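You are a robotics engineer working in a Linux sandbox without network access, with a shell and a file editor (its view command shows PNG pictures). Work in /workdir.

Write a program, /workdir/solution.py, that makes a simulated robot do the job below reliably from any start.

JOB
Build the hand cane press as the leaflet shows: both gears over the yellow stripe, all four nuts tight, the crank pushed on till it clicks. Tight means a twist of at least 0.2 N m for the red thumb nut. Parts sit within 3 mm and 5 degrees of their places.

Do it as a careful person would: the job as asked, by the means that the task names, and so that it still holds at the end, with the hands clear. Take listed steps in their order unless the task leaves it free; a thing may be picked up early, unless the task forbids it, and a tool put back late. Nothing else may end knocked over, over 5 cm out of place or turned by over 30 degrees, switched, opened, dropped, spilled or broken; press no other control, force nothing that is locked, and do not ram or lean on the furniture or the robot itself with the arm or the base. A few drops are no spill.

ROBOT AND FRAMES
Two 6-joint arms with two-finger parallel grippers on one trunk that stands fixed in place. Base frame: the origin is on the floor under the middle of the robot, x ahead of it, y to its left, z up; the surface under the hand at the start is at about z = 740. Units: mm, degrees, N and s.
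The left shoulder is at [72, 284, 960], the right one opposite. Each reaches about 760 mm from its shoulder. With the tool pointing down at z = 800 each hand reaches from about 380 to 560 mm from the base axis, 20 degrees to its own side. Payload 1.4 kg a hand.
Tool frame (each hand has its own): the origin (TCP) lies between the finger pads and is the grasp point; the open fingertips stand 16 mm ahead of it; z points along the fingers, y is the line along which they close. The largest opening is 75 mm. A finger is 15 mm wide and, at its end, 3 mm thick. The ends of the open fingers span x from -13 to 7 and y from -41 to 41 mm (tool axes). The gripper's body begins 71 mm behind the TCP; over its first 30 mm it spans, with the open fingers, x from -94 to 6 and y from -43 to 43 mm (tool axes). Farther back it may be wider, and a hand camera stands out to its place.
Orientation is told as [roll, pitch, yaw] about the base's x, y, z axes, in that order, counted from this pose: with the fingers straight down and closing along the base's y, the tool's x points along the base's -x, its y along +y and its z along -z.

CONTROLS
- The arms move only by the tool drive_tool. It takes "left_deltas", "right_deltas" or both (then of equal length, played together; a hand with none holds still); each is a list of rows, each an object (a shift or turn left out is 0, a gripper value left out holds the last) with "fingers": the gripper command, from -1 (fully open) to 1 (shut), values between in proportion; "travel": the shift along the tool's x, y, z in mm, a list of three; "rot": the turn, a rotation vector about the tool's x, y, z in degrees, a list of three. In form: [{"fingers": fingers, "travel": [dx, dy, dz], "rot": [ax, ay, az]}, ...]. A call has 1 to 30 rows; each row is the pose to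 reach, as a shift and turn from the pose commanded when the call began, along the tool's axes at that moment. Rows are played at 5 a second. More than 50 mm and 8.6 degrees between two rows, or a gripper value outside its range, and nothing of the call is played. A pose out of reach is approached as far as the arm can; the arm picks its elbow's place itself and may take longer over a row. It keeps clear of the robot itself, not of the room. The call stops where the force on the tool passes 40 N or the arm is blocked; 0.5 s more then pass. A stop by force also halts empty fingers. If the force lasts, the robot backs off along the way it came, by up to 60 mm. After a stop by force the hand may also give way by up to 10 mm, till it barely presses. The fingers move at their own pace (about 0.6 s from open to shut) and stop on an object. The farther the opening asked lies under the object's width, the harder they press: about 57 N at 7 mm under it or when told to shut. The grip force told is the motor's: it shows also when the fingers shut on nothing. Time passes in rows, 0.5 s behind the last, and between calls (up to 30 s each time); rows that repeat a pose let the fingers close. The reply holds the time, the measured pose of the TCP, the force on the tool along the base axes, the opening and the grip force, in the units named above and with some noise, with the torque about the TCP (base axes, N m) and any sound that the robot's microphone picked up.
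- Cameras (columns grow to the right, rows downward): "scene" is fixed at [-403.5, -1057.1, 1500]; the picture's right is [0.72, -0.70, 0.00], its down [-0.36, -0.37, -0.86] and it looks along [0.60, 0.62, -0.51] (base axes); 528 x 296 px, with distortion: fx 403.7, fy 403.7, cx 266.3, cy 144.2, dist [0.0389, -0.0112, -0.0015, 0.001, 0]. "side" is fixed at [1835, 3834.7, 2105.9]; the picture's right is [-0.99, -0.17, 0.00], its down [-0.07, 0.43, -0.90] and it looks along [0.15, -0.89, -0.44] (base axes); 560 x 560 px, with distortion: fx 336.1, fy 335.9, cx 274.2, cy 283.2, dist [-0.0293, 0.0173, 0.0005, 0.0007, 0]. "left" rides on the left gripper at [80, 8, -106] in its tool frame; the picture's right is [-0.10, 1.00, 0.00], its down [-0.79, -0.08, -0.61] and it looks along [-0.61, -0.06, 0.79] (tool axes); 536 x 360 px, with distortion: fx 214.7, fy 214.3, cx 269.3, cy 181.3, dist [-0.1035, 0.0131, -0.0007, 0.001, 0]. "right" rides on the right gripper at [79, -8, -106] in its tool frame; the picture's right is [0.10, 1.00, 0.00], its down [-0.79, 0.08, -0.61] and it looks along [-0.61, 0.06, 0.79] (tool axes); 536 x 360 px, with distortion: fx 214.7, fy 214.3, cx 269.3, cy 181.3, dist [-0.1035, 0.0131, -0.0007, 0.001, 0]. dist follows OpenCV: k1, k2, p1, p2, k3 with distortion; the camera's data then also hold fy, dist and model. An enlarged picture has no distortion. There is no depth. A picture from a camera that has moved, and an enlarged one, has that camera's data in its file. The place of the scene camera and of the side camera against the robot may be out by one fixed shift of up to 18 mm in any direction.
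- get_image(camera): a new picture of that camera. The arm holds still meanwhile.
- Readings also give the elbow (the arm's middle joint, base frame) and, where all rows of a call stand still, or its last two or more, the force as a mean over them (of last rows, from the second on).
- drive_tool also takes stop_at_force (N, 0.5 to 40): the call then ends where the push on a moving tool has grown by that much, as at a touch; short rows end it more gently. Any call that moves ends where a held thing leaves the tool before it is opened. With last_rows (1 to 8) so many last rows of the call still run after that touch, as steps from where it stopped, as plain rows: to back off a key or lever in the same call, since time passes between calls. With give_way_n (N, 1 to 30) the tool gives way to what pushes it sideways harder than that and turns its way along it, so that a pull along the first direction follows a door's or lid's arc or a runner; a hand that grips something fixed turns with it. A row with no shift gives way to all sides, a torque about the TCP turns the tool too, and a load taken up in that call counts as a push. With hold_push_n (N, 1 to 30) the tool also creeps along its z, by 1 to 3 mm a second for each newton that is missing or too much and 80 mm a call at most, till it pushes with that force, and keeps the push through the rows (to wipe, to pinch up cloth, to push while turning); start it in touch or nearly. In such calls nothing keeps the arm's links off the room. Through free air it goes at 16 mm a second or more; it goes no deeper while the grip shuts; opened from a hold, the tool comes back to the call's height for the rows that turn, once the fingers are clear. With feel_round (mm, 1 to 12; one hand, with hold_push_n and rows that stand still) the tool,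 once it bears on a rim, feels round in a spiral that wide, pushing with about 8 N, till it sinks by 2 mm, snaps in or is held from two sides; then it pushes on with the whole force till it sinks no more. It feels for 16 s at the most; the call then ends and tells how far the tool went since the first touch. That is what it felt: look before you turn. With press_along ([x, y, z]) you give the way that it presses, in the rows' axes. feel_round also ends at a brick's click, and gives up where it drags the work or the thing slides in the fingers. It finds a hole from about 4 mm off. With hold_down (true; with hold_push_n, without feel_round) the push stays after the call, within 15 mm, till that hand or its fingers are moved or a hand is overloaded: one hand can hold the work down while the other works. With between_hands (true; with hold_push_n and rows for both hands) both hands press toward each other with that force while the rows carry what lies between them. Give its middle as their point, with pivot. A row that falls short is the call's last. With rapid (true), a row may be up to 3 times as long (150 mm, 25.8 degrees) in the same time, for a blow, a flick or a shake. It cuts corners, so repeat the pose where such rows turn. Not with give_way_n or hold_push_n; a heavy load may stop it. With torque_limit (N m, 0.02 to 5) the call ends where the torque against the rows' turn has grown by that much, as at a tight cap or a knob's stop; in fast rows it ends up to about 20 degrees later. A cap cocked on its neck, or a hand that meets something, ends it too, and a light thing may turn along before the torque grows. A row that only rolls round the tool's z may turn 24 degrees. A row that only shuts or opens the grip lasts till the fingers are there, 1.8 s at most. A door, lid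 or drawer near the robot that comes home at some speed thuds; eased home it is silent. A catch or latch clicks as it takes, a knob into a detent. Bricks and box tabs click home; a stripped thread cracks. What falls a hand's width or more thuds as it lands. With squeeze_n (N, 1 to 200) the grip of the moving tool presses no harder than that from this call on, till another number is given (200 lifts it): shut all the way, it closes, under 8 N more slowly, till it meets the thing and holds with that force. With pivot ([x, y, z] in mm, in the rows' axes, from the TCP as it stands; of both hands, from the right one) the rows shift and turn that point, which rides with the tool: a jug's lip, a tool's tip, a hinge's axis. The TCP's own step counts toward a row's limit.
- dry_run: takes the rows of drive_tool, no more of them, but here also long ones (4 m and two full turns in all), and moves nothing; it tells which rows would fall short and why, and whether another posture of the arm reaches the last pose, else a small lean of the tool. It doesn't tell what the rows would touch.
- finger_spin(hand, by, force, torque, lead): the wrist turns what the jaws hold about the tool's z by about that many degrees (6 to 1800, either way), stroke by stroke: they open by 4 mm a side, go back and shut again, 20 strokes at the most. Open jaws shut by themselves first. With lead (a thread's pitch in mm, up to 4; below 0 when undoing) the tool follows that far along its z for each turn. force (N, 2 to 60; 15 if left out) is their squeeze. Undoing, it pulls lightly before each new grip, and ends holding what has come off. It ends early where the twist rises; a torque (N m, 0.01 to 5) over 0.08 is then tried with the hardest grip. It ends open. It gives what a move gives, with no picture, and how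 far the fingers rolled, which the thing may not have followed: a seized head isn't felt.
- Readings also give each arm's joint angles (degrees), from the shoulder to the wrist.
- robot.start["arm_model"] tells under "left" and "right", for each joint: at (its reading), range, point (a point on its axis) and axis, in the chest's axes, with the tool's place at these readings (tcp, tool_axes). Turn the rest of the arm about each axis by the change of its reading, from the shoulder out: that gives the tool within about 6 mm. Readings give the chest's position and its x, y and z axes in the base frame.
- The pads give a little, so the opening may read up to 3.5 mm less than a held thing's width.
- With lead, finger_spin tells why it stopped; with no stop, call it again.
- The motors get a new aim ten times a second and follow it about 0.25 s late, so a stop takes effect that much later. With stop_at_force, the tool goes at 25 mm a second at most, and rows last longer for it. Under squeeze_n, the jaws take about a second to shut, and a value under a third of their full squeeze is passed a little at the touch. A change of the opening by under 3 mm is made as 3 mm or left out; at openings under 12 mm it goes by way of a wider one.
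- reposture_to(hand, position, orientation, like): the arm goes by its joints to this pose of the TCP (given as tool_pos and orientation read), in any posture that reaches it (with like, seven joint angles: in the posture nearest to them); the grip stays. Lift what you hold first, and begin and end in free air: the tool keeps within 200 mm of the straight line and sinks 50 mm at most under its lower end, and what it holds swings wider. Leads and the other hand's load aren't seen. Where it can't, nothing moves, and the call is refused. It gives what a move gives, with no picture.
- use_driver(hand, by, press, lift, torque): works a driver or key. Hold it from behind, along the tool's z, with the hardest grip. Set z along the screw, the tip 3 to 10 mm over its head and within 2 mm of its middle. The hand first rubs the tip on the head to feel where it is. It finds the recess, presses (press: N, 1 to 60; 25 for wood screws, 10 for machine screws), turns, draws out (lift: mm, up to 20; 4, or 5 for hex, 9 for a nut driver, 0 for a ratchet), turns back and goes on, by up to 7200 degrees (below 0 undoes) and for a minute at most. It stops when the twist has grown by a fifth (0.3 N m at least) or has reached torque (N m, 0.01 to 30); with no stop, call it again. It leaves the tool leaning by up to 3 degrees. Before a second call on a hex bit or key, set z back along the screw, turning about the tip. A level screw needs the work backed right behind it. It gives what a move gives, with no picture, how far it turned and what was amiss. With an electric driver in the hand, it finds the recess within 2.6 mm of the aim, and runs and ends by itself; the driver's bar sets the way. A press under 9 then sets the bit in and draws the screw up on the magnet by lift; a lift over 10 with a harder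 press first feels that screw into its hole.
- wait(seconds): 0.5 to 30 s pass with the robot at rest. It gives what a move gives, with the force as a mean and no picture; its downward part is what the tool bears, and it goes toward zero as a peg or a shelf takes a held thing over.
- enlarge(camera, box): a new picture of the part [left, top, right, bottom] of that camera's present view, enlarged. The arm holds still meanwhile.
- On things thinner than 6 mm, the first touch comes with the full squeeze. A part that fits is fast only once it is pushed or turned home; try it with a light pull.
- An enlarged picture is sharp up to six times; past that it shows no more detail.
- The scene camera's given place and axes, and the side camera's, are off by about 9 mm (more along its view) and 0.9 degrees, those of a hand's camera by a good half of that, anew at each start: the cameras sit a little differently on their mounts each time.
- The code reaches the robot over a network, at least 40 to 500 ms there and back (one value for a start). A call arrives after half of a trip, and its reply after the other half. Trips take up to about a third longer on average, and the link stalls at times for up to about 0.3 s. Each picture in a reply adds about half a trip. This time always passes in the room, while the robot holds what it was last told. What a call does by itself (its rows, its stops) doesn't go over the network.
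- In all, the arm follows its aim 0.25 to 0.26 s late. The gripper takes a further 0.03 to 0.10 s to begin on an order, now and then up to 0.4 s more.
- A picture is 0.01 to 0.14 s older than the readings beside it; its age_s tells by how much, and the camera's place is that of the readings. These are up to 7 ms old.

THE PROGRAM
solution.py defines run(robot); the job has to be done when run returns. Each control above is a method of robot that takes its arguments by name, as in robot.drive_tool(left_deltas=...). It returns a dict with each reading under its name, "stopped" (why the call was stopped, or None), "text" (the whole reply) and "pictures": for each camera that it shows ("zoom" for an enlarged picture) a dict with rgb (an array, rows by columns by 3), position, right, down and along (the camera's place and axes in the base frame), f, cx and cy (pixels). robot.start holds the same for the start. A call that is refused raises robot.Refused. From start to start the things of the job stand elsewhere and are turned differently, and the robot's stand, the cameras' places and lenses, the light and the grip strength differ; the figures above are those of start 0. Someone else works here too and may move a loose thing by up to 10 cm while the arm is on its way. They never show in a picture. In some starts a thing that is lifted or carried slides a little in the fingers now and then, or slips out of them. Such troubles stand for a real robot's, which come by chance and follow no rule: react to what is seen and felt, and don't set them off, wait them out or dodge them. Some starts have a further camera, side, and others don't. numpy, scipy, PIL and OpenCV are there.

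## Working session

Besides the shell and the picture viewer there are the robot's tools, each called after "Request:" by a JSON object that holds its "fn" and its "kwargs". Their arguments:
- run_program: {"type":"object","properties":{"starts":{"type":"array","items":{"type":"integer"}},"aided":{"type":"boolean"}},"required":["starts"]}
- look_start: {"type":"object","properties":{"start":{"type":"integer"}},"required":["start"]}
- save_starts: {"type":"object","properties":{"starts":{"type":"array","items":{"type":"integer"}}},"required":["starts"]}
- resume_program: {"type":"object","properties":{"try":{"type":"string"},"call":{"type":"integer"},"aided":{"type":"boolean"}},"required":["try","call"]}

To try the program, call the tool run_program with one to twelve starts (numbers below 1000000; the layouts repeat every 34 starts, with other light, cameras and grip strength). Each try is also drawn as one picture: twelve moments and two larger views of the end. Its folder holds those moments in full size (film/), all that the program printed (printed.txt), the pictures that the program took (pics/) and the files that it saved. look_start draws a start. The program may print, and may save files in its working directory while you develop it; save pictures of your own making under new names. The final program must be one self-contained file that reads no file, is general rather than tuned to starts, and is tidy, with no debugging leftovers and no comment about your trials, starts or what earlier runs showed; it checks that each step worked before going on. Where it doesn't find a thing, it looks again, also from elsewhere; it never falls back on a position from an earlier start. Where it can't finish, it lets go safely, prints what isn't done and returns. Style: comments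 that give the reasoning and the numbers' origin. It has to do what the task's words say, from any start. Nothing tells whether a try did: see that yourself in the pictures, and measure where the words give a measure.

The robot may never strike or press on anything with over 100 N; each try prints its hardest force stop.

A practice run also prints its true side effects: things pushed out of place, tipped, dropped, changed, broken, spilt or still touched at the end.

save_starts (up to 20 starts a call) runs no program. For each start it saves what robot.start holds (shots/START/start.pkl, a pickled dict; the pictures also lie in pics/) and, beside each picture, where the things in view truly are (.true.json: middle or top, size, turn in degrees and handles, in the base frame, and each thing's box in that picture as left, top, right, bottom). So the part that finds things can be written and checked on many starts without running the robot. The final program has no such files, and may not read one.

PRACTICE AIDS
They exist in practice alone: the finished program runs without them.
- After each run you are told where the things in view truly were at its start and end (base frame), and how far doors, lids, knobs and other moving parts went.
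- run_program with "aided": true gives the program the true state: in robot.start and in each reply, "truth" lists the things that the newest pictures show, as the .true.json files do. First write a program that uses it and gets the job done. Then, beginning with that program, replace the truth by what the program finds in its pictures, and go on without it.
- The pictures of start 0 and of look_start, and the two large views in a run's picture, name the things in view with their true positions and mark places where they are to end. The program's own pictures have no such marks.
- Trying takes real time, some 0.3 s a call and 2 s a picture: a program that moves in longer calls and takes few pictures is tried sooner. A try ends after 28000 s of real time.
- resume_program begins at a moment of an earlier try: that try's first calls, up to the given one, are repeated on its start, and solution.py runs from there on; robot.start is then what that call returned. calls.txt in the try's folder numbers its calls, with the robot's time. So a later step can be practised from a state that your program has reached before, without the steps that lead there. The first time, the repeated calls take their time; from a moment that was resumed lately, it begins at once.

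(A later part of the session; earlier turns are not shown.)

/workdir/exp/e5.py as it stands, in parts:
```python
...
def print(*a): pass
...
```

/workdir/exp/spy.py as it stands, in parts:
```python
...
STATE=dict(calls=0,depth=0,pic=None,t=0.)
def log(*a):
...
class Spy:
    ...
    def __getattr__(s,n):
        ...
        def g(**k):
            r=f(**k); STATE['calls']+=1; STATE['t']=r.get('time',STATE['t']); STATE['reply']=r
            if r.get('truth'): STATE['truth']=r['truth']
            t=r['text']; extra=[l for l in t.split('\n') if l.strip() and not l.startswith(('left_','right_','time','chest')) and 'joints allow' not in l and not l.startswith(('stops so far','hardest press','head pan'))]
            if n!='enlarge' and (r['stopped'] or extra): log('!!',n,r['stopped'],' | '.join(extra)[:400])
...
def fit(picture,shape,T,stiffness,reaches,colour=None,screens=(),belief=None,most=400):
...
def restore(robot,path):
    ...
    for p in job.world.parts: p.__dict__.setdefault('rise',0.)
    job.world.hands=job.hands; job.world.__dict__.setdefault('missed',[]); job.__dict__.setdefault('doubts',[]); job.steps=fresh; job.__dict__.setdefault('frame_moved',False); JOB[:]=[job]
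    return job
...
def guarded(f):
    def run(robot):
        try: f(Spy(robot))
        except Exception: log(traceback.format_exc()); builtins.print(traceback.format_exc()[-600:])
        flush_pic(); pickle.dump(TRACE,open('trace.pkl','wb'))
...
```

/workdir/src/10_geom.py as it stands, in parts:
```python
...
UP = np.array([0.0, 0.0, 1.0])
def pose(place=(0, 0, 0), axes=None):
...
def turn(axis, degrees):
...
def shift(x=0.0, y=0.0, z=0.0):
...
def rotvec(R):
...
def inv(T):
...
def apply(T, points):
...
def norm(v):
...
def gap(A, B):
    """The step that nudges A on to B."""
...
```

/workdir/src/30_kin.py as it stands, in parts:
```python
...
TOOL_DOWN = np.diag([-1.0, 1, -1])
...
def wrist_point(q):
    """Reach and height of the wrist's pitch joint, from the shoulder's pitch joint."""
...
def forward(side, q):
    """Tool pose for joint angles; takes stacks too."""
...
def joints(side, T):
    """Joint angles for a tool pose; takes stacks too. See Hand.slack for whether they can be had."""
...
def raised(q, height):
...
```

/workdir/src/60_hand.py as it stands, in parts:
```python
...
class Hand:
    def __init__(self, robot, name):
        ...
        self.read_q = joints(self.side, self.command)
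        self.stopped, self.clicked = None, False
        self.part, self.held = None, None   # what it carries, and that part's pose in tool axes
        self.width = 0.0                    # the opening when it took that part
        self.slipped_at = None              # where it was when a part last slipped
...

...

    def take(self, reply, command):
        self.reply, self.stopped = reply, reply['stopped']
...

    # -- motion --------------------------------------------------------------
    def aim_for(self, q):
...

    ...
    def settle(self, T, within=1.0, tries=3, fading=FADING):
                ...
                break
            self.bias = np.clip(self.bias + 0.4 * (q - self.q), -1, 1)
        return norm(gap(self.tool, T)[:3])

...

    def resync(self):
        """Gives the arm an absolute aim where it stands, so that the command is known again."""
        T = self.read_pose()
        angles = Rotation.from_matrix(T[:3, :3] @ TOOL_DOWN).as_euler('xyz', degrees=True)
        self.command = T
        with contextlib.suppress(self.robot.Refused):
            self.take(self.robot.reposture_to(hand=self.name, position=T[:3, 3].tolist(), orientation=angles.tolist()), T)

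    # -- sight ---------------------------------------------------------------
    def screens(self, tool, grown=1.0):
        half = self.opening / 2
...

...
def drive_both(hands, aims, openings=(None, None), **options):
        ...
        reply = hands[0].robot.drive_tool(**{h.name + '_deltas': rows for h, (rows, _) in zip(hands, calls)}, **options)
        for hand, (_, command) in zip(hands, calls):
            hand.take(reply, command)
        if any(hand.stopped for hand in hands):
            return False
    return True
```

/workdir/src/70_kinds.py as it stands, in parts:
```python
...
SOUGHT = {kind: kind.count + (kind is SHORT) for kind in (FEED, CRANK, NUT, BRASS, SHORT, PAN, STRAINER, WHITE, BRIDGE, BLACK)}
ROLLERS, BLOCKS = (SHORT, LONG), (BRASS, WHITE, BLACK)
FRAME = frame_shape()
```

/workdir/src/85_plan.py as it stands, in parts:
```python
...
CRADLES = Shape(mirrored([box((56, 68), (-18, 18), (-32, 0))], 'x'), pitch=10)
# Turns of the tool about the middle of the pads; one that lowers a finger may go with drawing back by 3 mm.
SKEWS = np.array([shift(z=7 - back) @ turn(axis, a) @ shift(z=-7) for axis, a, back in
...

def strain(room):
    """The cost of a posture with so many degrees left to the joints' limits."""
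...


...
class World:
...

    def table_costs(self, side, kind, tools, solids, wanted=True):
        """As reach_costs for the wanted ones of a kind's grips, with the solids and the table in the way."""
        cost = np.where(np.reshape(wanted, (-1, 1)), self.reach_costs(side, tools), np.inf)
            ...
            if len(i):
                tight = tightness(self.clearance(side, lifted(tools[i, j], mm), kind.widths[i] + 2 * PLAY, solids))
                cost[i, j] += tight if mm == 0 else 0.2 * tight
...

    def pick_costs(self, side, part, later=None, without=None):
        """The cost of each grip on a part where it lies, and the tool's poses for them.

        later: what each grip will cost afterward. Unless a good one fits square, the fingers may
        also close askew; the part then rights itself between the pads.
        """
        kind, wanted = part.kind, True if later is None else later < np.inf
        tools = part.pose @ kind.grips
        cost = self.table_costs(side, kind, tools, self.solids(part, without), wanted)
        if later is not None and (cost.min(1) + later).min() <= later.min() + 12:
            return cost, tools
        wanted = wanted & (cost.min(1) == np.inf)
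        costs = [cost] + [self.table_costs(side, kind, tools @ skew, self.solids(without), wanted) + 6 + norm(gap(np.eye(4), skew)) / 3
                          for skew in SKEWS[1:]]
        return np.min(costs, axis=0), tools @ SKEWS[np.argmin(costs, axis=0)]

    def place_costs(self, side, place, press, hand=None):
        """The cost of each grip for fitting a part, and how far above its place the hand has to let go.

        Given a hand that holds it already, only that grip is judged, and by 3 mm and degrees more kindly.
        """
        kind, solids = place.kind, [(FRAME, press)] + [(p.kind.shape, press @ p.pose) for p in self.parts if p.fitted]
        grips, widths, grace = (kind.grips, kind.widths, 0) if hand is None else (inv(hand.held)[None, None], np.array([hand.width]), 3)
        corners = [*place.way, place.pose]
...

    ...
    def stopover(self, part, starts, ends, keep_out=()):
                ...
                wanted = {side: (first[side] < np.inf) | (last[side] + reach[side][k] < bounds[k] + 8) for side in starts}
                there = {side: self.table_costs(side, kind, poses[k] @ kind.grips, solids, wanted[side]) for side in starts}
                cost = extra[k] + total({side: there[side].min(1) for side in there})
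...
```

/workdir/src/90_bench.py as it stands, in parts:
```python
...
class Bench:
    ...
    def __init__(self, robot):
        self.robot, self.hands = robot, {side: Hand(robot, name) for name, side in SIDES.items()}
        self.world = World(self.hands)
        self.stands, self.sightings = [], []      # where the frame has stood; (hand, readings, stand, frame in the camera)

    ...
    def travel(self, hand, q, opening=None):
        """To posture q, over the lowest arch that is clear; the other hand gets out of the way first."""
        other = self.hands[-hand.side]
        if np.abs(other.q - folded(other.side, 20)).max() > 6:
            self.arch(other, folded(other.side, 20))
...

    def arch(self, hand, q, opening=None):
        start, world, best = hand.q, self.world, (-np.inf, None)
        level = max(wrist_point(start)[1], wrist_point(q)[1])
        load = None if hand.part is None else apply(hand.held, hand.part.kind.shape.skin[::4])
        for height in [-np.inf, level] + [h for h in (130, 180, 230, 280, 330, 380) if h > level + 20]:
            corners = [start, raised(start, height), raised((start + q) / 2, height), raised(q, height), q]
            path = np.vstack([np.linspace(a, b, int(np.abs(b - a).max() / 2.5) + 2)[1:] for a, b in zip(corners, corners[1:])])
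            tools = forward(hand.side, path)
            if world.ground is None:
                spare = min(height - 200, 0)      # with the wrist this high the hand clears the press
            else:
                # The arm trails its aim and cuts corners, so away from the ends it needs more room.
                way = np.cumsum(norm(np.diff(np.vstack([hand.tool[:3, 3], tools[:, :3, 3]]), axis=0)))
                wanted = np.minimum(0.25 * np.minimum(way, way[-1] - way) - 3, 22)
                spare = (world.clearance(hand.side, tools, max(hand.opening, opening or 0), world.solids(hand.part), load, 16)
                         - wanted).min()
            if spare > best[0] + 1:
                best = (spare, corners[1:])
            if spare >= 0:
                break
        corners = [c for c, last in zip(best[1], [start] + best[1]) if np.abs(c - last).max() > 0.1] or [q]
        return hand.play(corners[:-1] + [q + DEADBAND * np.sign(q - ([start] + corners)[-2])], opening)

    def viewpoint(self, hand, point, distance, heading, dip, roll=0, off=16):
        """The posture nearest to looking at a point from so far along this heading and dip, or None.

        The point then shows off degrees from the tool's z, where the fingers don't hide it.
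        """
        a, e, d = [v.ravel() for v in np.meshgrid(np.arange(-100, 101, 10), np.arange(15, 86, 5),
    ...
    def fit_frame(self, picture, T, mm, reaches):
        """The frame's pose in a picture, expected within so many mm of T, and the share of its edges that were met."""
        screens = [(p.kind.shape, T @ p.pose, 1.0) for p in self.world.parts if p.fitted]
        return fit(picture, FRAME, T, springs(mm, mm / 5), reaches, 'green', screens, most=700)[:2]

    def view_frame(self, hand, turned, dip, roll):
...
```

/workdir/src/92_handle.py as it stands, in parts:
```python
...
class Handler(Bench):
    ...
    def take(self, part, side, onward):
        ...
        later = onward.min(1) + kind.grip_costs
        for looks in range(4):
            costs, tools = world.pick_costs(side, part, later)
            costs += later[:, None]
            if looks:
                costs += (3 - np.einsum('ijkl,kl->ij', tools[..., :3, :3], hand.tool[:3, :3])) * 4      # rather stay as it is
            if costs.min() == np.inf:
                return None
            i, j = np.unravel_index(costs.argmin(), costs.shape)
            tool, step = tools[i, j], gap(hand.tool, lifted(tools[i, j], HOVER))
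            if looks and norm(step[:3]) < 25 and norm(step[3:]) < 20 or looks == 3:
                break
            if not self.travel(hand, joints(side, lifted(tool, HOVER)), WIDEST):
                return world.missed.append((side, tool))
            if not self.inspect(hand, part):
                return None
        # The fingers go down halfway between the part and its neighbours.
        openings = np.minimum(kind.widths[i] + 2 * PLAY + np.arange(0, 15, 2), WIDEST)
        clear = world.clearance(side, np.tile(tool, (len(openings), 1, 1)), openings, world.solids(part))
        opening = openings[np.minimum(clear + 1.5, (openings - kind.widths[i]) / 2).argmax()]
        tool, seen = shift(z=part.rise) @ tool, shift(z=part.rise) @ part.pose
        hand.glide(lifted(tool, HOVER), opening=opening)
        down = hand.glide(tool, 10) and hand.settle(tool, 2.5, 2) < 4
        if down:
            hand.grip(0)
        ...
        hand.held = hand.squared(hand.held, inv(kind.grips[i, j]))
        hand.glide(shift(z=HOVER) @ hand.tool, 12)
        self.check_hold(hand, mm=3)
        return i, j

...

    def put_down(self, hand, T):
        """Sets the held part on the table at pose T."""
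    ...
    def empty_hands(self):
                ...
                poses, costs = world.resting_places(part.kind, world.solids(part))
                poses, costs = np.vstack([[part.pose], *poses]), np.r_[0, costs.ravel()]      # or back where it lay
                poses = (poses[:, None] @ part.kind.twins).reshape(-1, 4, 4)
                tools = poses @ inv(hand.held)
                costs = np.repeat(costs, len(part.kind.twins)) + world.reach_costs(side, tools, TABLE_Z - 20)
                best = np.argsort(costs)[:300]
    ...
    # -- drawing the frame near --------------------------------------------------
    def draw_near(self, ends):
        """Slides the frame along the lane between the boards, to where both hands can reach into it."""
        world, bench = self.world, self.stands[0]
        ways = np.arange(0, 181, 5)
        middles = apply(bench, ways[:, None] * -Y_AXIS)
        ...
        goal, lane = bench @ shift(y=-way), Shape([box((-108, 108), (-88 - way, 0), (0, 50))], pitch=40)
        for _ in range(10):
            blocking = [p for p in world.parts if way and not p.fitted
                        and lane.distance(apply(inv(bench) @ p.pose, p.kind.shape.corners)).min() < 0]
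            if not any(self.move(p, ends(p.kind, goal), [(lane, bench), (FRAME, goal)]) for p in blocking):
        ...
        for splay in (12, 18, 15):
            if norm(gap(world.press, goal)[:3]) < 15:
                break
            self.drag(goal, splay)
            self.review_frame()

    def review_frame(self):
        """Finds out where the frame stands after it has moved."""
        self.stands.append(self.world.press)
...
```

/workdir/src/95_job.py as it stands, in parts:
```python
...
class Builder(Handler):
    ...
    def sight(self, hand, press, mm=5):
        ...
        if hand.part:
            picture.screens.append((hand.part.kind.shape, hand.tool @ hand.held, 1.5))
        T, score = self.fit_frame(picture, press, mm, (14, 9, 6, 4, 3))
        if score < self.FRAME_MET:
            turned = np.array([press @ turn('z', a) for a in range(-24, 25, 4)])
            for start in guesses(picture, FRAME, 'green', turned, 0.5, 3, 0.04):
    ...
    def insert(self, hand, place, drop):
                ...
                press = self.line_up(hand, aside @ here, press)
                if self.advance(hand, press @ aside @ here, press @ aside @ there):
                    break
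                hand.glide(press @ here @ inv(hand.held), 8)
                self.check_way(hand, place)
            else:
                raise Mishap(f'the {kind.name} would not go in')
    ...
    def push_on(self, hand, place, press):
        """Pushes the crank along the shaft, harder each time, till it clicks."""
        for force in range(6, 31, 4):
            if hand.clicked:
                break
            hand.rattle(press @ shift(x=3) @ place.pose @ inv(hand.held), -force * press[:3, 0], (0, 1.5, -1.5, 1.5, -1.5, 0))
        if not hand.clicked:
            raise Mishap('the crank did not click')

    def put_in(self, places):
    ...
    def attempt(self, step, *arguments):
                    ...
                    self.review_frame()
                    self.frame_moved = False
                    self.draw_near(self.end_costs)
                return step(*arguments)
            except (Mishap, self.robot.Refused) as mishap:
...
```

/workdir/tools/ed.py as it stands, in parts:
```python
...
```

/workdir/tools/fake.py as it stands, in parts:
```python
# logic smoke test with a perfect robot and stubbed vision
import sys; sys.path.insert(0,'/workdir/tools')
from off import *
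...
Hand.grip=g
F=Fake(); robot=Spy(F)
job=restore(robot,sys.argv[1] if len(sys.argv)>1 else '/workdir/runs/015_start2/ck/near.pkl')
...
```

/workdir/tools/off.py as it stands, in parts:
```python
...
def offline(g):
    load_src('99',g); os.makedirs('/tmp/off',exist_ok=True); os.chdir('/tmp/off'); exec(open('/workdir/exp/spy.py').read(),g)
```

View /workdir/view/a.png

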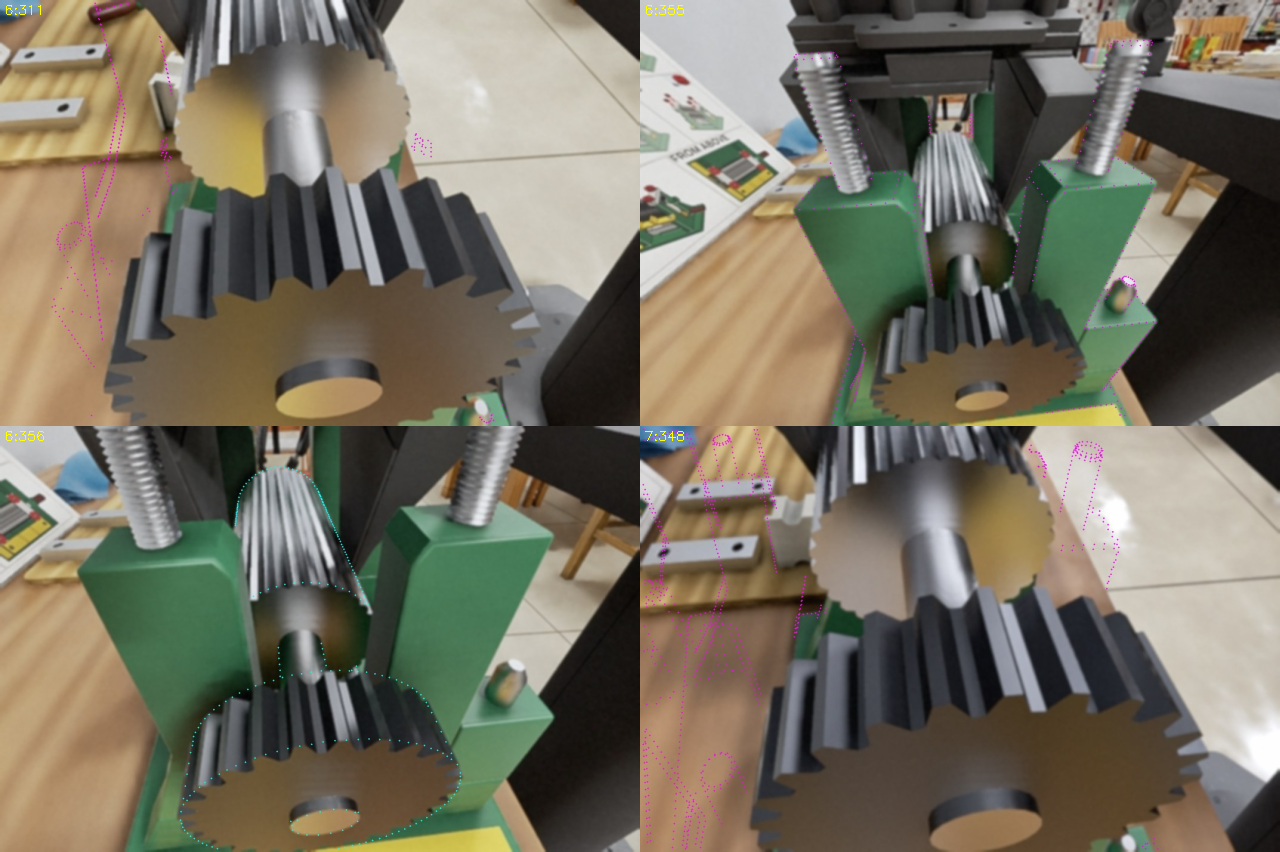

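```bash
cd /workdir && cp -r src /tmp/src_026 && sed -n '/^def fit(/,/^def /p' src/50_vision.py | head -30 && python3 - <<'E'
import sys; sys.path.insert(0,'tools')
from ed import *
f='60_hand.py'
sub(f,"""        self.stopped, self.clicked = None, False
""","""        self.stopped, self.clicked = None, False
        self.mate = None                    # the other hand
""")
between(f,"    def take(self, reply, command):","    # -- motion","""    def note(self, reply, command):
        self.reply, self.command = reply, command
        self.read_q = joints(self.side, self.read_pose())

    def take(self, reply, command):
        self.note(reply, command)
        self.clicked |= any(sound in reply['text'].partition('heard:')[2] for sound in ('click', 'snap'))
        self.stopped = reply['stopped'] or 'out of reach' in reply['text']
        if self.stopped:      # that moves the commands of both arms, by amounts that the reply doesn't tell
            self.mate.reply = reply
            self.mate.resync()
            self.resync()

""")
between(f,"    def resync(self):","    # -- sight","""    def resync(self):
        \"\"\"Gives the arm an absolute aim where it stands, so that the command is known again.\"\"\"
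        T = self.read_pose()
        angles = Rotation.from_matrix(T[:3, :3] @ TOOL_DOWN).as_euler('xyz', degrees=True)
        self.note(self.reply, T)
        with contextlib.suppress(self.robot.Refused):
            self.note(self.robot.reposture_to(hand=self.name, position=T[:3, 3].tolist(), orientation=angles.tolist(),
                                              like=self.reading('joint angles').tolist()), T)

""")
sub(f,"self.bias + 0.4 * (q - self.q), -1, 1)","self.bias + 0.45 * (q - self.q), -1.8, 1.8)")
sub(f,"""        for hand, (_, command) in zip(hands, calls):
            hand.take(reply, command)
        if any(hand.stopped for hand in hands):
            return False
""","""        hands[0].note(reply, calls[0][1])
        hands[1].take(reply, calls[1][1])
        if hands[1].stopped:
            return False
""")
f='90_bench.py'
sub(f,"""        self.world = World(self.hands)
""","""        self.hands[1].mate, self.hands[-1].mate = self.hands[-1], self.hands[1]
        self.world = World(self.hands)
""")
sub(f,"other = self.hands[-hand.side]\n","other = hand.mate\n")
between(f,"    def arch(self, hand, q, opening=None):","    def viewpoint",'''    def arch(self, hand, q, opening=None):
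        start, world, best = hand.q, self.world, (-np.inf, None)
        level = max(wrist_point(start)[1], wrist_point(q)[1])
        load = None if hand.part is None else apply(hand.held, hand.part.kind.shape.skin[::4])
        for height in [-np.inf, level] + [h for h in (130, 180, 230, 280, 330, 380) if h > level + 20]:
            corners = [start, raised(start, height), raised((start + q) / 2, height), raised(q, height), q]
            legs = [np.linspace(a, b, int(np.abs(b - a).max() / 2) + 2)[1:] for a, b in zip(corners, corners[1:])
                    if np.abs(b - a).max() > 0.1] or [q[None]]
            path = np.vstack(legs)
            tools = forward(hand.side, path)
            if world.ground is None:
                clear, spare = np.full(len(path), np.inf), min(height - 200, 0)      # with the wrist this high the hand clears the press
            else:
                # The arm trails its aim and cuts corners, so away from the ends it needs more room.
                way = np.cumsum(norm(np.diff(np.vstack([hand.tool[:3, 3], tools[:, :3, 3]]), axis=0)))
                clear = world.clearance(hand.side, tools, max(hand.opening, opening or 0), world.solids(hand.part), load, 16)
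                spare = (clear - np.minimum(0.25 * np.minimum(way, way[-1] - way) - 3, 22)).min()
            if spare > best[0] + 1:
                # Close to anything it goes by short rows, some 70 mm a second, so that a touch is a light one.
                rows = np.convolve(clear < 14, np.ones(3))[1:-1] > 0
                rows[np.cumsum([len(leg) for leg in legs]) - 1] = True
                best = (spare, [start, *path[rows]])
            if spare >= 0:
                break
        hand.bias *= 0.5      # it holds for one posture only
        return hand.play(best[1][1:-1] + [q + DEADBAND * np.sign(q - best[1][-2])], opening)

''')
sub(f,'''        """The frame's pose in a picture, expected within so many mm of T, and the share of its edges that were met."""
        screens = [(p.kind.shape, T @ p.pose, 1.0) for p in self.world.parts if p.fitted]
        return fit(picture, FRAME, T, springs(mm, mm / 5), reaches, 'green', screens, most=700)[:2]
''','''        """The frame's pose in a picture, expected within so many mm of T, and the share of its edges that were met."""
        screens = [(p.kind.shape, T @ p.pose, 1.0) for p in self.world.parts if p.fitted]
        return fit(picture, FRAME, T, springs(mm, mm / 5), reaches, 'green', screens, most=700)[:2]
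''')
f='95_job.py'
sub(f,"""            picture.screens.append((hand.part.kind.shape, hand.tool @ hand.held, 1.5))
""","""            picture.screens.append((hand.part.kind.shape, hand.tool @ hand.held, 1.5))
            if picture.shows(apply(press, FRAME.points[FRAME.sharp][::10])).mean() < 0.05:
                return press      # a roller may hide it all
""")
sub(f,"""                if self.advance(hand, press @ aside @ here, press @ aside @ there):
                    break
""","""                if self.advance(hand, press @ aside @ here, press @ aside @ there):
                    break
                if kind in BLOCKS and gap(press @ place.pose, hand.tool @ hand.held)[2] < place.drop + 3:
                    break      # it is well between the posts; the hand has come down on them
""")
sub(f,"""        for force in range(6, 31, 4):
            if hand.clicked:
                break
            hand.rattle(press @ shift(x=3) @ place.pose @ inv(hand.held), -force * press[:3, 0], (0, 1.5, -1.5, 1.5, -1.5, 0))
        if not hand.clicked:
            raise Mishap('the crank did not click')
""","""        tool = press @ shift(x=3) @ place.pose @ inv(hand.held)
        for force in range(6, 39, 4):
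            hand.rattle(tool, -force * press[:3, 0], (0, 1.5, -1.5, 1.5, -1.5, 0))
            if hand.clicked:
                return hand.rattle(tool, -force * press[:3, 0], (0, 1, -1, 0))      # to be sure that it is quite home
        raise Mishap('the crank did not click')
""")
sub(f,"""                    self.frame_moved = False
                    self.draw_near(self.end_costs)
""","""                    self.frame_moved = False
                    self.draw_near(self.end_costs, 45)
""")
f='92_handle.py'
sub(f,"def draw_near(self, ends):","def draw_near(self, ends, within=15):")
sub(f,"np.arange(0, 181, 5)","np.arange(0, 261, 5)")
sub(f,"""        for _ in range(10):
            blocking""","""        if norm(gap(world.press, goal)[:3]) < within:
            return
        for _ in range(10):
            blocking""")
sub(f,"if way and not p.fitted\n","if not p.fitted\n")
sub(f,"""            if norm(gap(world.press, goal)[:3]) < 15:
                break
            self.drag(goal, splay)
            self.review_frame()
""","""            self.drag(goal, splay)
            self.review_frame()
            if norm(gap(world.press, goal)[:3]) < within:
                break
""")
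between(f,"        for looks in range(4):","        tool, seen = shift(z=part.rise)","""        for looks in range(4):
            costs, tools, spans = world.pick_costs(side, part, later)
            costs += later[:, None]
            if looks:
                costs += (3 - np.einsum('ijkl,kl->ij', tools[..., :3, :3], hand.tool[:3, :3])) * 4      # rather stay as it is
            if costs.min() == np.inf:
                return None
            i, j = np.unravel_index(costs.argmin(), costs.shape)
            tool, step = tools[i, j], gap(hand.tool, lifted(tools[i, j], HOVER))
            openings = np.minimum(spans[i, j] + 2 * PLAY + np.arange(0, 45, 2), WIDEST)
            if looks and norm(step[:3]) < 25 and norm(step[3:]) < 20 or looks == 3:
                break
            # The wider the fingers stand, the more the camera sees.
            clear = world.clearance(side, np.tile(lifted(tool, HOVER), (len(openings), 1, 1)), openings, world.solids())
            if not self.travel(hand, joints(side, lifted(tool, HOVER)), openings[(clear + openings / 100).argmax()]):
                return world.missed.append((side, tool))
            if not self.inspect(hand, part):
                return None
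        # The fingers go down halfway between the part and its neighbours.
        clear = world.clearance(side, np.tile(tool, (8, 1, 1)), openings[:8], world.solids(part))
        opening = openings[np.minimum(clear + 1.5, (openings[:8] - spans[i, j]) / 2).argmax()]
""")
sub(f,"hand.settle(tool, 2.5, 2) < 4\n","hand.settle(tool, 2.5, 3) < (7 if kind in ROLLERS else 4.5)\n")
sub(f,"""        hand.glide(shift(z=HOVER) @ hand.tool, 12)
        self.check_hold(hand, mm=3)
""","""        above = shift(z=HOVER) @ hand.tool
        if not hand.glide(above, 12):      # at full reach, a roller's weight may make the arm lag so far that it stops
            hand.glide(above, 6)
        self.check_hold(hand, mm=3)
""")
sub(f,"""                poses, costs = np.vstack([[part.pose], *poses]), np.r_[0, costs.ravel()]      # or back where it lay
""","""                poses, costs = np.vstack([[part.pose], *poses]), np.r_[0, costs.ravel()]      # or back where it lay
                if part.kind in ROLLERS:      # anywhere but in its cradles it might roll off the table
                    poses, costs = poses[:1], costs[:1]
""")
f='85_plan.py'
between(f,"# Turns of the tool about the middle of the pads","def strain","""# Turns of the tool about the middle of the pads that lower one finger, with or without drawing back by 3 mm.
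SKEWS = [shift(z=7 - back) @ turn('x', a) @ shift(z=-7) for a in (12, -12, 24, -24) for back in (0, 3)]


""")
sub(f,"def table_costs(self, side, kind, tools, solids, wanted=True):\n        \"\"\"As reach_costs for the wanted ones of a kind's grips, with","def table_costs(self, side, widths, tools, solids, wanted=True):\n        \"\"\"As reach_costs for the wanted ones of some grips, with")
sub(f,"kind.widths[i] + 2 * PLAY, solids))","np.minimum(widths[i] + 2 * PLAY, WIDEST), solids))")
between(f,"    def pick_costs(","    def place_costs",'''    def pick_costs(self, side, part, later=None, without=None):
        """The cost of each grip on a part where it lies, the tool's poses for them, and the part's span between the fingers.

        later: what each grip will cost afterward. Unless a good one fits square, the fingers may
        also close askew; the part then rights itself between the pads.
        """
        kind, wanted = part.kind, True if later is None else later < np.inf
        tools = part.pose @ kind.grips
        options = [(self.table_costs(side, kind.widths, tools, self.solids(part, without), wanted), tools, kind.widths)]
        if later is None or (options[0][0].min(1) + later).min() > later.min() + 12:
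            skewed = [(tools @ skew, kind.widths, norm(gap(np.eye(4), skew))) for skew in SKEWS]
            for a in (15, -15, 30, -30, 45, -45)[:6 if kind in PLATES else 0 if kind in ROLLERS else 2]:
                swung = turn('z', a) @ tools
                swung[..., :3, 3] += (tools - swung)[..., :3, :] @ (0, 0, 7, 1)
                skewed.append((swung, (kind.widths + 15 * np.sin(np.radians(abs(a)))) / np.cos(np.radians(a)), abs(a)))
            wanted = wanted & (options[0][0].min(1) == np.inf)
            options += [(self.table_costs(side, spans, other, self.solids(without), wanted) + 6 + degrees / 3, other, spans)
                        for other, spans, degrees in skewed]
        costs, tools, spans = [np.array(column) for column in zip(*options)]
        k, (i, j) = costs.argmin(0), np.indices(costs.shape[1:])
        return costs[k, i, j], tools[k, i, j], spans[k, i]

''')
sub(f,"self.table_costs(side, kind, poses[k] @ kind.grips","self.table_costs(side, kind.widths, poses[k] @ kind.grips")
sub('70_kinds.py',"ROLLERS, BLOCKS = (SHORT, LONG), (BRASS, WHITE, BLACK)","ROLLERS, BLOCKS, PLATES = (SHORT, LONG), (BRASS, WHITE, BLACK), (PAN, STRAINER, BRIDGE, FEED)")
f='exp/spy.py'
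sub(f,"job.world.hands=job.hands;","job.hands[1].mate,job.hands[-1].mate=job.hands[-1],job.hands[1]; job.world.hands=job.hands;")
sub(f,"if r.get('truth'): STATE['truth']=r['truth']","if r.get('truth'): STATE['truth']=r['truth']\n            if STATE['t']>globals().get('LIMIT',1e9): raise KeyboardInterrupt('time')")
sub(f,"except Exception: log(trace","except (Exception,KeyboardInterrupt): log(trace")
E
cat > tools/plan_all.py <<'E'
# whole job with a perfect robot, from each layout's survey
import sys; sys.path.insert(0,'/workdir/tools')
src=open('/workdir/tools/fake.py').read(); exec(src[:src.index('F=Fake()')])
Fake.reposture_to=lambda s,**k:s.reply()
Builder.view_frame=lambda *a:True
Builder.check_place=lambda *a:None
def survey_of(n): return sorted(glob.glob(f'/workdir/runs/02[4-8]_start{n}/ck/survey.pkl'))[-1]
EV=[]
def wrap(cls,name,after):
    f=getattr(cls,name)
    def g(s,*a,**k):
        r=f(s,*a,**k); after(s,r,*a); return r
    setattr(cls,name,g)
wrap(Handler,'put_down',lambda s,r,h,T:EV.append(f'put{h.name[0]}{T[:2,3].round().astype(int).tolist()}'.replace(' ','')))
_pc=World.pick_costs; LAST={}
def taken(s,r,part,side,onward):
    if r is None: EV.append('miss')
    elif LAST['c']>13: EV.append(f"c{LAST['c']:.0f}")
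def pc(s,side,part,later=None,without=None):
    r=_pc(s,side,part,later,without)
    if later is not None: LAST['c']=(r[0]+later[:,None]).min()
    return r
World.pick_costs=pc
wrap(Handler,'take',taken)
wrap(Handler,'search',lambda s,r,p:EV.append('search'))
Bench.note_parts=lambda s,p:[]
def screw(s,place):
    w=s.world
    o=max([(w.strokes(side,place,next(pinches((0,0,3),Y_AXIS,-UP,26,[t],[9]))[0]).max(),t) for side in s.hands for t in range(-40,41,5)],key=lambda o:min(o[0],200)-abs(o[1]))
    if o[0]<150 or abs(o[1])>10: EV.append(f'stroke{o[0]}/{o[1]}')
Builder.screw_down=screw
for n in sys.argv[1:]:
    F=Fake(); job=restore(Spy(F),survey_of(n)); t=time.process_time()
    for h in job.hands.values(): F.T[h.name]=h.read_pose(); h.bias[:]=0
    out=[]
    def note(name):
        if EV: out.append(f"{name}({' '.join(EV)})"); EV.clear()
    job.attempt(job.draw_near,job.end_costs); note('near')
    for step in job.steps:
        for m in range(step[0].kind.count):
            try: job.attempt(job.fit_one,step)
            except Unfinished as e:
                EV.append('FAIL '+str(e)[:12])
                pl=[p for p in step if not p.part][0]; pl.part=Part(pl.kind,pl.pose); pl.part.fitted=pl.done=True; job.world.parts.append(pl.part)
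            if step[0].kind is CRANK: EV.append(str([round(rotvec(p.pose[:3,:3])[0]) for p in step if p.part]))
            note(step[0].kind.name.split()[0])
    print(n,job.world.press[:2,3].round(),*out,f'T{F.t:.0f} cpu{time.process_time()-t:.0f}',flush=True)
E
tools/build.sh 99; (python3 tools/plan_all.py 1 2 3 4 5 6 7 8 9 10 11 12 13 14 15 16 17 > /tmp/p1.txt 2>&1 &  python3 tools/plan_all.py 18 19 20 21 22 23 24 25 26 27 28 29 30 31 32 33 > /tmp/p2.txt 2>&1; wait); cat /tmp/p1.txt /tmp/p2.txt | cut -c1-420
```

```text
def fit(picture, shape, T, stiffness, reaches, colour=None, screens=(), belief=None, most=400):
    """Refines pose T. Returns it with the share of its visible edges that were met, and those edges."""
    belief = T if belief is None else belief
    for reach in reaches:
        edges = Edges(picture, shape, T, reach, colour, screens, most)
        if edges.count < 20:
            return T, 0.0, edges
        T = nudge(T, edges.solve(np.geomspace(reach / 2, max(reach / 5, 0.9), 4), stiffness, gap(T, belief)))
    return T, edges.met.mean(), edges


def guesses(picture, shape, colour, poses, window, count, grain=0.1):
1 [618.  33.] pan(FAIL neither hand) brass(putr[408,5]) white(putr[408,5]) bridge(c13 putr[423,5]) nut(stroke65/-40) nut(putr[393,5] stroke90/-40) nut(c18 stroke0/0) nut(putr[393,5] c15 stroke0/0) feed(putl[423,5] putl[423,5] putl[423,5] putl[423,5] putl[423,5] putl[423,5] putl[423,5] putl[423,5] putl[423,5] putl[423,5] FAIL no feed plat) crank([0]) T987 cpu22
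2 [611.  87.] pan(FAIL neither hand) black(putr[400,-2]) bridge(putr[415,12]) nut(c14 stroke110/-40) nut(c16 stroke65/-40) nut(c19 stroke50/-40) nut(putr[400,-2] c17 stroke0/0) feed(putl[415,27] putr[460,-153] putr[460,-153] putr[460,-153] putr[460,-153] putr[460,-153] putr[460,-153] putr[460,-153] putr[460,-153] putr[460,-153] FAIL no feed plat) crank(c15 putr[395,-1] [0]) T940 cpu25
3 [602. 132.] near(putl[467,282]) pan(FAIL neither hand) white(miss c15) white(putr[407,72]) black(miss) black(c14) bridge(putr[422,57]) bridge(c21) nut(stroke130/-40) nut(stroke95/-40) nut(putr[422,-18] c15 stroke70/-40) nut(putr[422,-18] c15 stroke0/0) feed(putl[422,72] putl[422,72] putl[422,72] putl[422,72] putl[422,72] putl[422,72] putl[422,72] putl[422,72] putl[422,72] putl[422,72] FAIL no feed plat) crank(putr[
4 [427.  30.] near(putl[412,450]) bridge(c16) nut(stroke150/-25) nut(putr[414,-135] stroke160/-20) crank(putr[422,-152] [90]) T786 cpu21
5 [431.  45.] near(putr[589,-376]) pan(search FAIL no pan could) white(putr[530,-136]) nut(stroke150/-40) nut(c20 putr[425,-210] putr[425,-120]) feed(c18) crank([0]) T824 cpu26
6 [600. 117.] pan(FAIL neither hand) brass(putr[393,47]) white(putr[393,47]) black(putr[395,17]) bridge(putr[409,33]) bridge(putr[409,33]) nut(stroke130/-40) nut(putr[395,2] stroke85/-40) nut(c16 stroke75/-40) nut(putr[427,-41] c15 stroke0/0) crank(c19 putr[463,-54] putr[387,19] [0]) T935 cpu22
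7 [429.  23.] nut(stroke155/-30) nut(putr[396,-142] stroke165/-15) crank(c15 [90]) T724 cpu18
8 [614.  40.] pan(FAIL neither hand) white(putr[404,11]) bridge(c28 putr[419,-4]) nut(stroke60/-40) nut(putr[404,-4] stroke100/-40) nut(c19 stroke0/0) nut(putr[404,-4] c14 stroke0/0) feed(putl[419,-4] putl[419,-4] putl[419,-4] putl[419,-4] putl[419,-4] putl[419,-4] putl[419,-4] putl[419,-4] putl[419,-4] putl[419,-4] FAIL no feed plat) crank(c18 putr[451,-167] c14 [120]) T959 cpu20
9 [428.  51.] near(c15 putl[435,216]) pan(search FAIL no pan could) white(putr[604,9]) nut(stroke140/-30) crank([60]) T763 cpu26
10 [427.  77.] bridge(c17) nut(stroke155/-15) nut(stroke145/-40) nut(c13) crank(c18 putr[374,-130] [90]) T755 cpu18
11 [429. 191.] feed(putl[362,-53]) crank([0]) T679 cpu17
12 [429.   1.] near(putl[338,418]) nut(stroke150/-25) nut(stroke155/-15) crank(c14 [90]) T744 cpu20
13 [430.  43.] bridge(c24) nut(stroke150/-40) nut(putr[405,-122] stroke160/-15) crank([0]) T749 cpu18
14 [620.  -2.] pan(FAIL neither hand) strainer(putl[425,-5] putr[425,-5] putr[425,-5] putr[425,-5] putr[425,-5] putr[425,-5] putr[425,-5] putr[425,-5] putr[425,-5] putr[425,-5] FAIL no strainer ) brass(putr[472,-94]) white(putr[472,-94]) black(putr[503,-184]) bridge(putr[533,-198]) nut(stroke80/-40) nut(stroke75/-40) nut(c18 stroke0/0) nut(putr[394,100] c15 stroke0/0) feed(putl[524,462] putl[524,462] putl[524,462] pu
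15 [652.  -1.] near(putl[424,433]) pan(FAIL neither hand) strainer(putl[457,-2] putr[457,-62] putr[457,-62] putr[457,-62] putr[457,-62] putr[457,-62] putr[457,-62] putr[457,-62] putr[457,-62] putr[457,-62] FAIL no strainer ) brass(putr[441,88]) white(putr[456,88]) long(c17) bridge(c30 putr[486,73]) nut(c17 stroke0/0) nut(putr[441,73] c14 stroke0/0) nut(putr[441,73] c22 stroke0/0) nut(putr[441,73] c22 stroke0/0) feed(
16 [431. 103.] brass(putl[593,212]) nut(stroke150/-30) nut(putr[406,-78]) crank([120]) T761 cpu20
17 [619. -23.] near(putl[530,263]) pan(FAIL neither hand) strainer(putl[424,-7]) brass(putl[409,-7]) brass(putr[409,-7]) white(putr[409,-7]) black(putr[409,-7]) bridge(putr[424,-7]) nut(stroke85/-40) nut(c18 stroke0/0) nut(c18 stroke65/-40) nut(putr[394,-7] c17 stroke0/0) feed(putl[424,-7] putl[424,-7] putl[424,-7] putl[424,-7] putl[424,-7] putl[424,-7] putl[424,-7] putl[424,-7] putl[424,-7] putl[424,-7] FAIL no feed
18 [430.  37.] near(putl[552,471]) bridge(c28) nut(stroke150/-35) nut(stroke165/-15) crank(putr[417,-156] [90]) T765 cpu20
19 [601.  53.] pan(FAIL neither hand) brass(putr[393,2]) white(putr[393,2]) black(putr[393,2]) bridge(putr[408,3]) nut(stroke65/-40) nut(putr[393,2] stroke115/-40) nut(c18 stroke0/0) nut(c19 stroke50/-40) feed(putl[408,3] putl[408,3] putl[408,3] putl[408,3] putl[408,3] putl[408,3] putl[408,3] putl[408,3] putl[408,3] putl[408,3] FAIL no feed plat) crank(putr[442,-172] c15 [120]) T975 cpu24
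20 [428. 137.] near(putl[407,286] putr[581,-323]) long(FAIL no long roll) nut(stroke155/-20) nut(putr[405,-45]) feed(FAIL no feed plat) crank(putr[487,-143] c14 [90]) T784 cpu22
21 [430. 201.] near(putl[278,106]) white(putr[573,-246]) feed(putl[401,-10]) crank(putr[448,9] c14 [90]) T756 cpu20
22 [428.  76.] near(putl[333,239]) nut(stroke145/-35) nut(FAIL no nut could) crank(c14 [90]) T764 cpu19
23 [430.  25.] near(putl[335,185]) nut(stroke150/-35) crank([0]) T747 cpu18
24 [429.  97.] black(putr[448,-83]) bridge(putr[464,-98]) nut(stroke150/-30) nut(putr[403,-84]) crank(putr[483,-184] [60]) T777 cpu20
25 [587. 141.] near(putr[640,-157]) pan(FAIL neither hand) white(miss putr[394,61]) white(putr[394,61]) black(putr[396,-13]) nut(stroke135/-35) nut(stroke110/-40) nut(stroke95/-40) nut(c15 putr[346,195] putl[396,-13] c15 stroke45/-40) crank(putr[348,79] c14 [120]) T857 cpu20
26 [428.  19.] near(putl[345,182]) nut(stroke150/-30) nut(stroke150/-20) crank(putr[367,-203] [90]) T749 cpu19
27 [428. 128.] pan(c15) nut(stroke155/-35) crank([60]) T674 cpu17
28 [555. 189.] near(putr[569,-231]) black(miss) black(putr[390,99]) nut(stroke150/-20) nut(stroke145/-40) nut(stroke120/-40) nut(c15 putr[405,-6] stroke105/-40) crank(c14 putr[438,-100] [0]) T834 cpu17
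29 [432. 142.] brass(putr[420,-23]) nut(stroke165/-25) crank([0]) T709 cpu17
30 [601.  90.] near(putl[451,525]) pan(FAIL neither hand) brass(putr[406,0]) black(putl[421,-75]) bridge(putr[406,15]) nut(stroke120/-40) nut(c14 stroke75/-40) nut(c17 stroke65/-40) nut(c15 putr[376,135] c22 stroke0/0) feed(putl[406,30] putr[451,-135] putr[451,-135] putr[451,-135] putr[451,-135] putr[451,-135] putr[451,-135] putr[451,-135] putr[451,-135] putr[451,-135] FAIL no feed plat) crank(putr[385,1] [0]) T992 c
31 [616.   2.] pan(FAIL neither hand) strainer(putl[406,-6]) brass(putr[406,-6]) black(putr[406,-6]) bridge(putr[406,-6]) nut(stroke75/-40) nut(putr[406,-6] stroke85/-40) nut(c17 stroke0/0) nut(c15 putr[406,-6] putr[406,-6] c16 stroke0/0) feed(putl[406,-6] putl[406,-6] putl[406,-6] putl[406,-6] putl[406,-6] putl[406,-6] putl[406,-6] putl[406,-6] putl[406,-6] putl[406,-6] FAIL no feed plat) crank([0]) T996 cpu22
32 [430.  36.] black(c13) nut(stroke150/-25) nut(stroke170/-20) crank(putr[401,-186] [90]) T745 cpu17
33 [429.  94.] white(c15) nut(stroke145/-30) nut(c13) crank([0]) T703 cpu18
```

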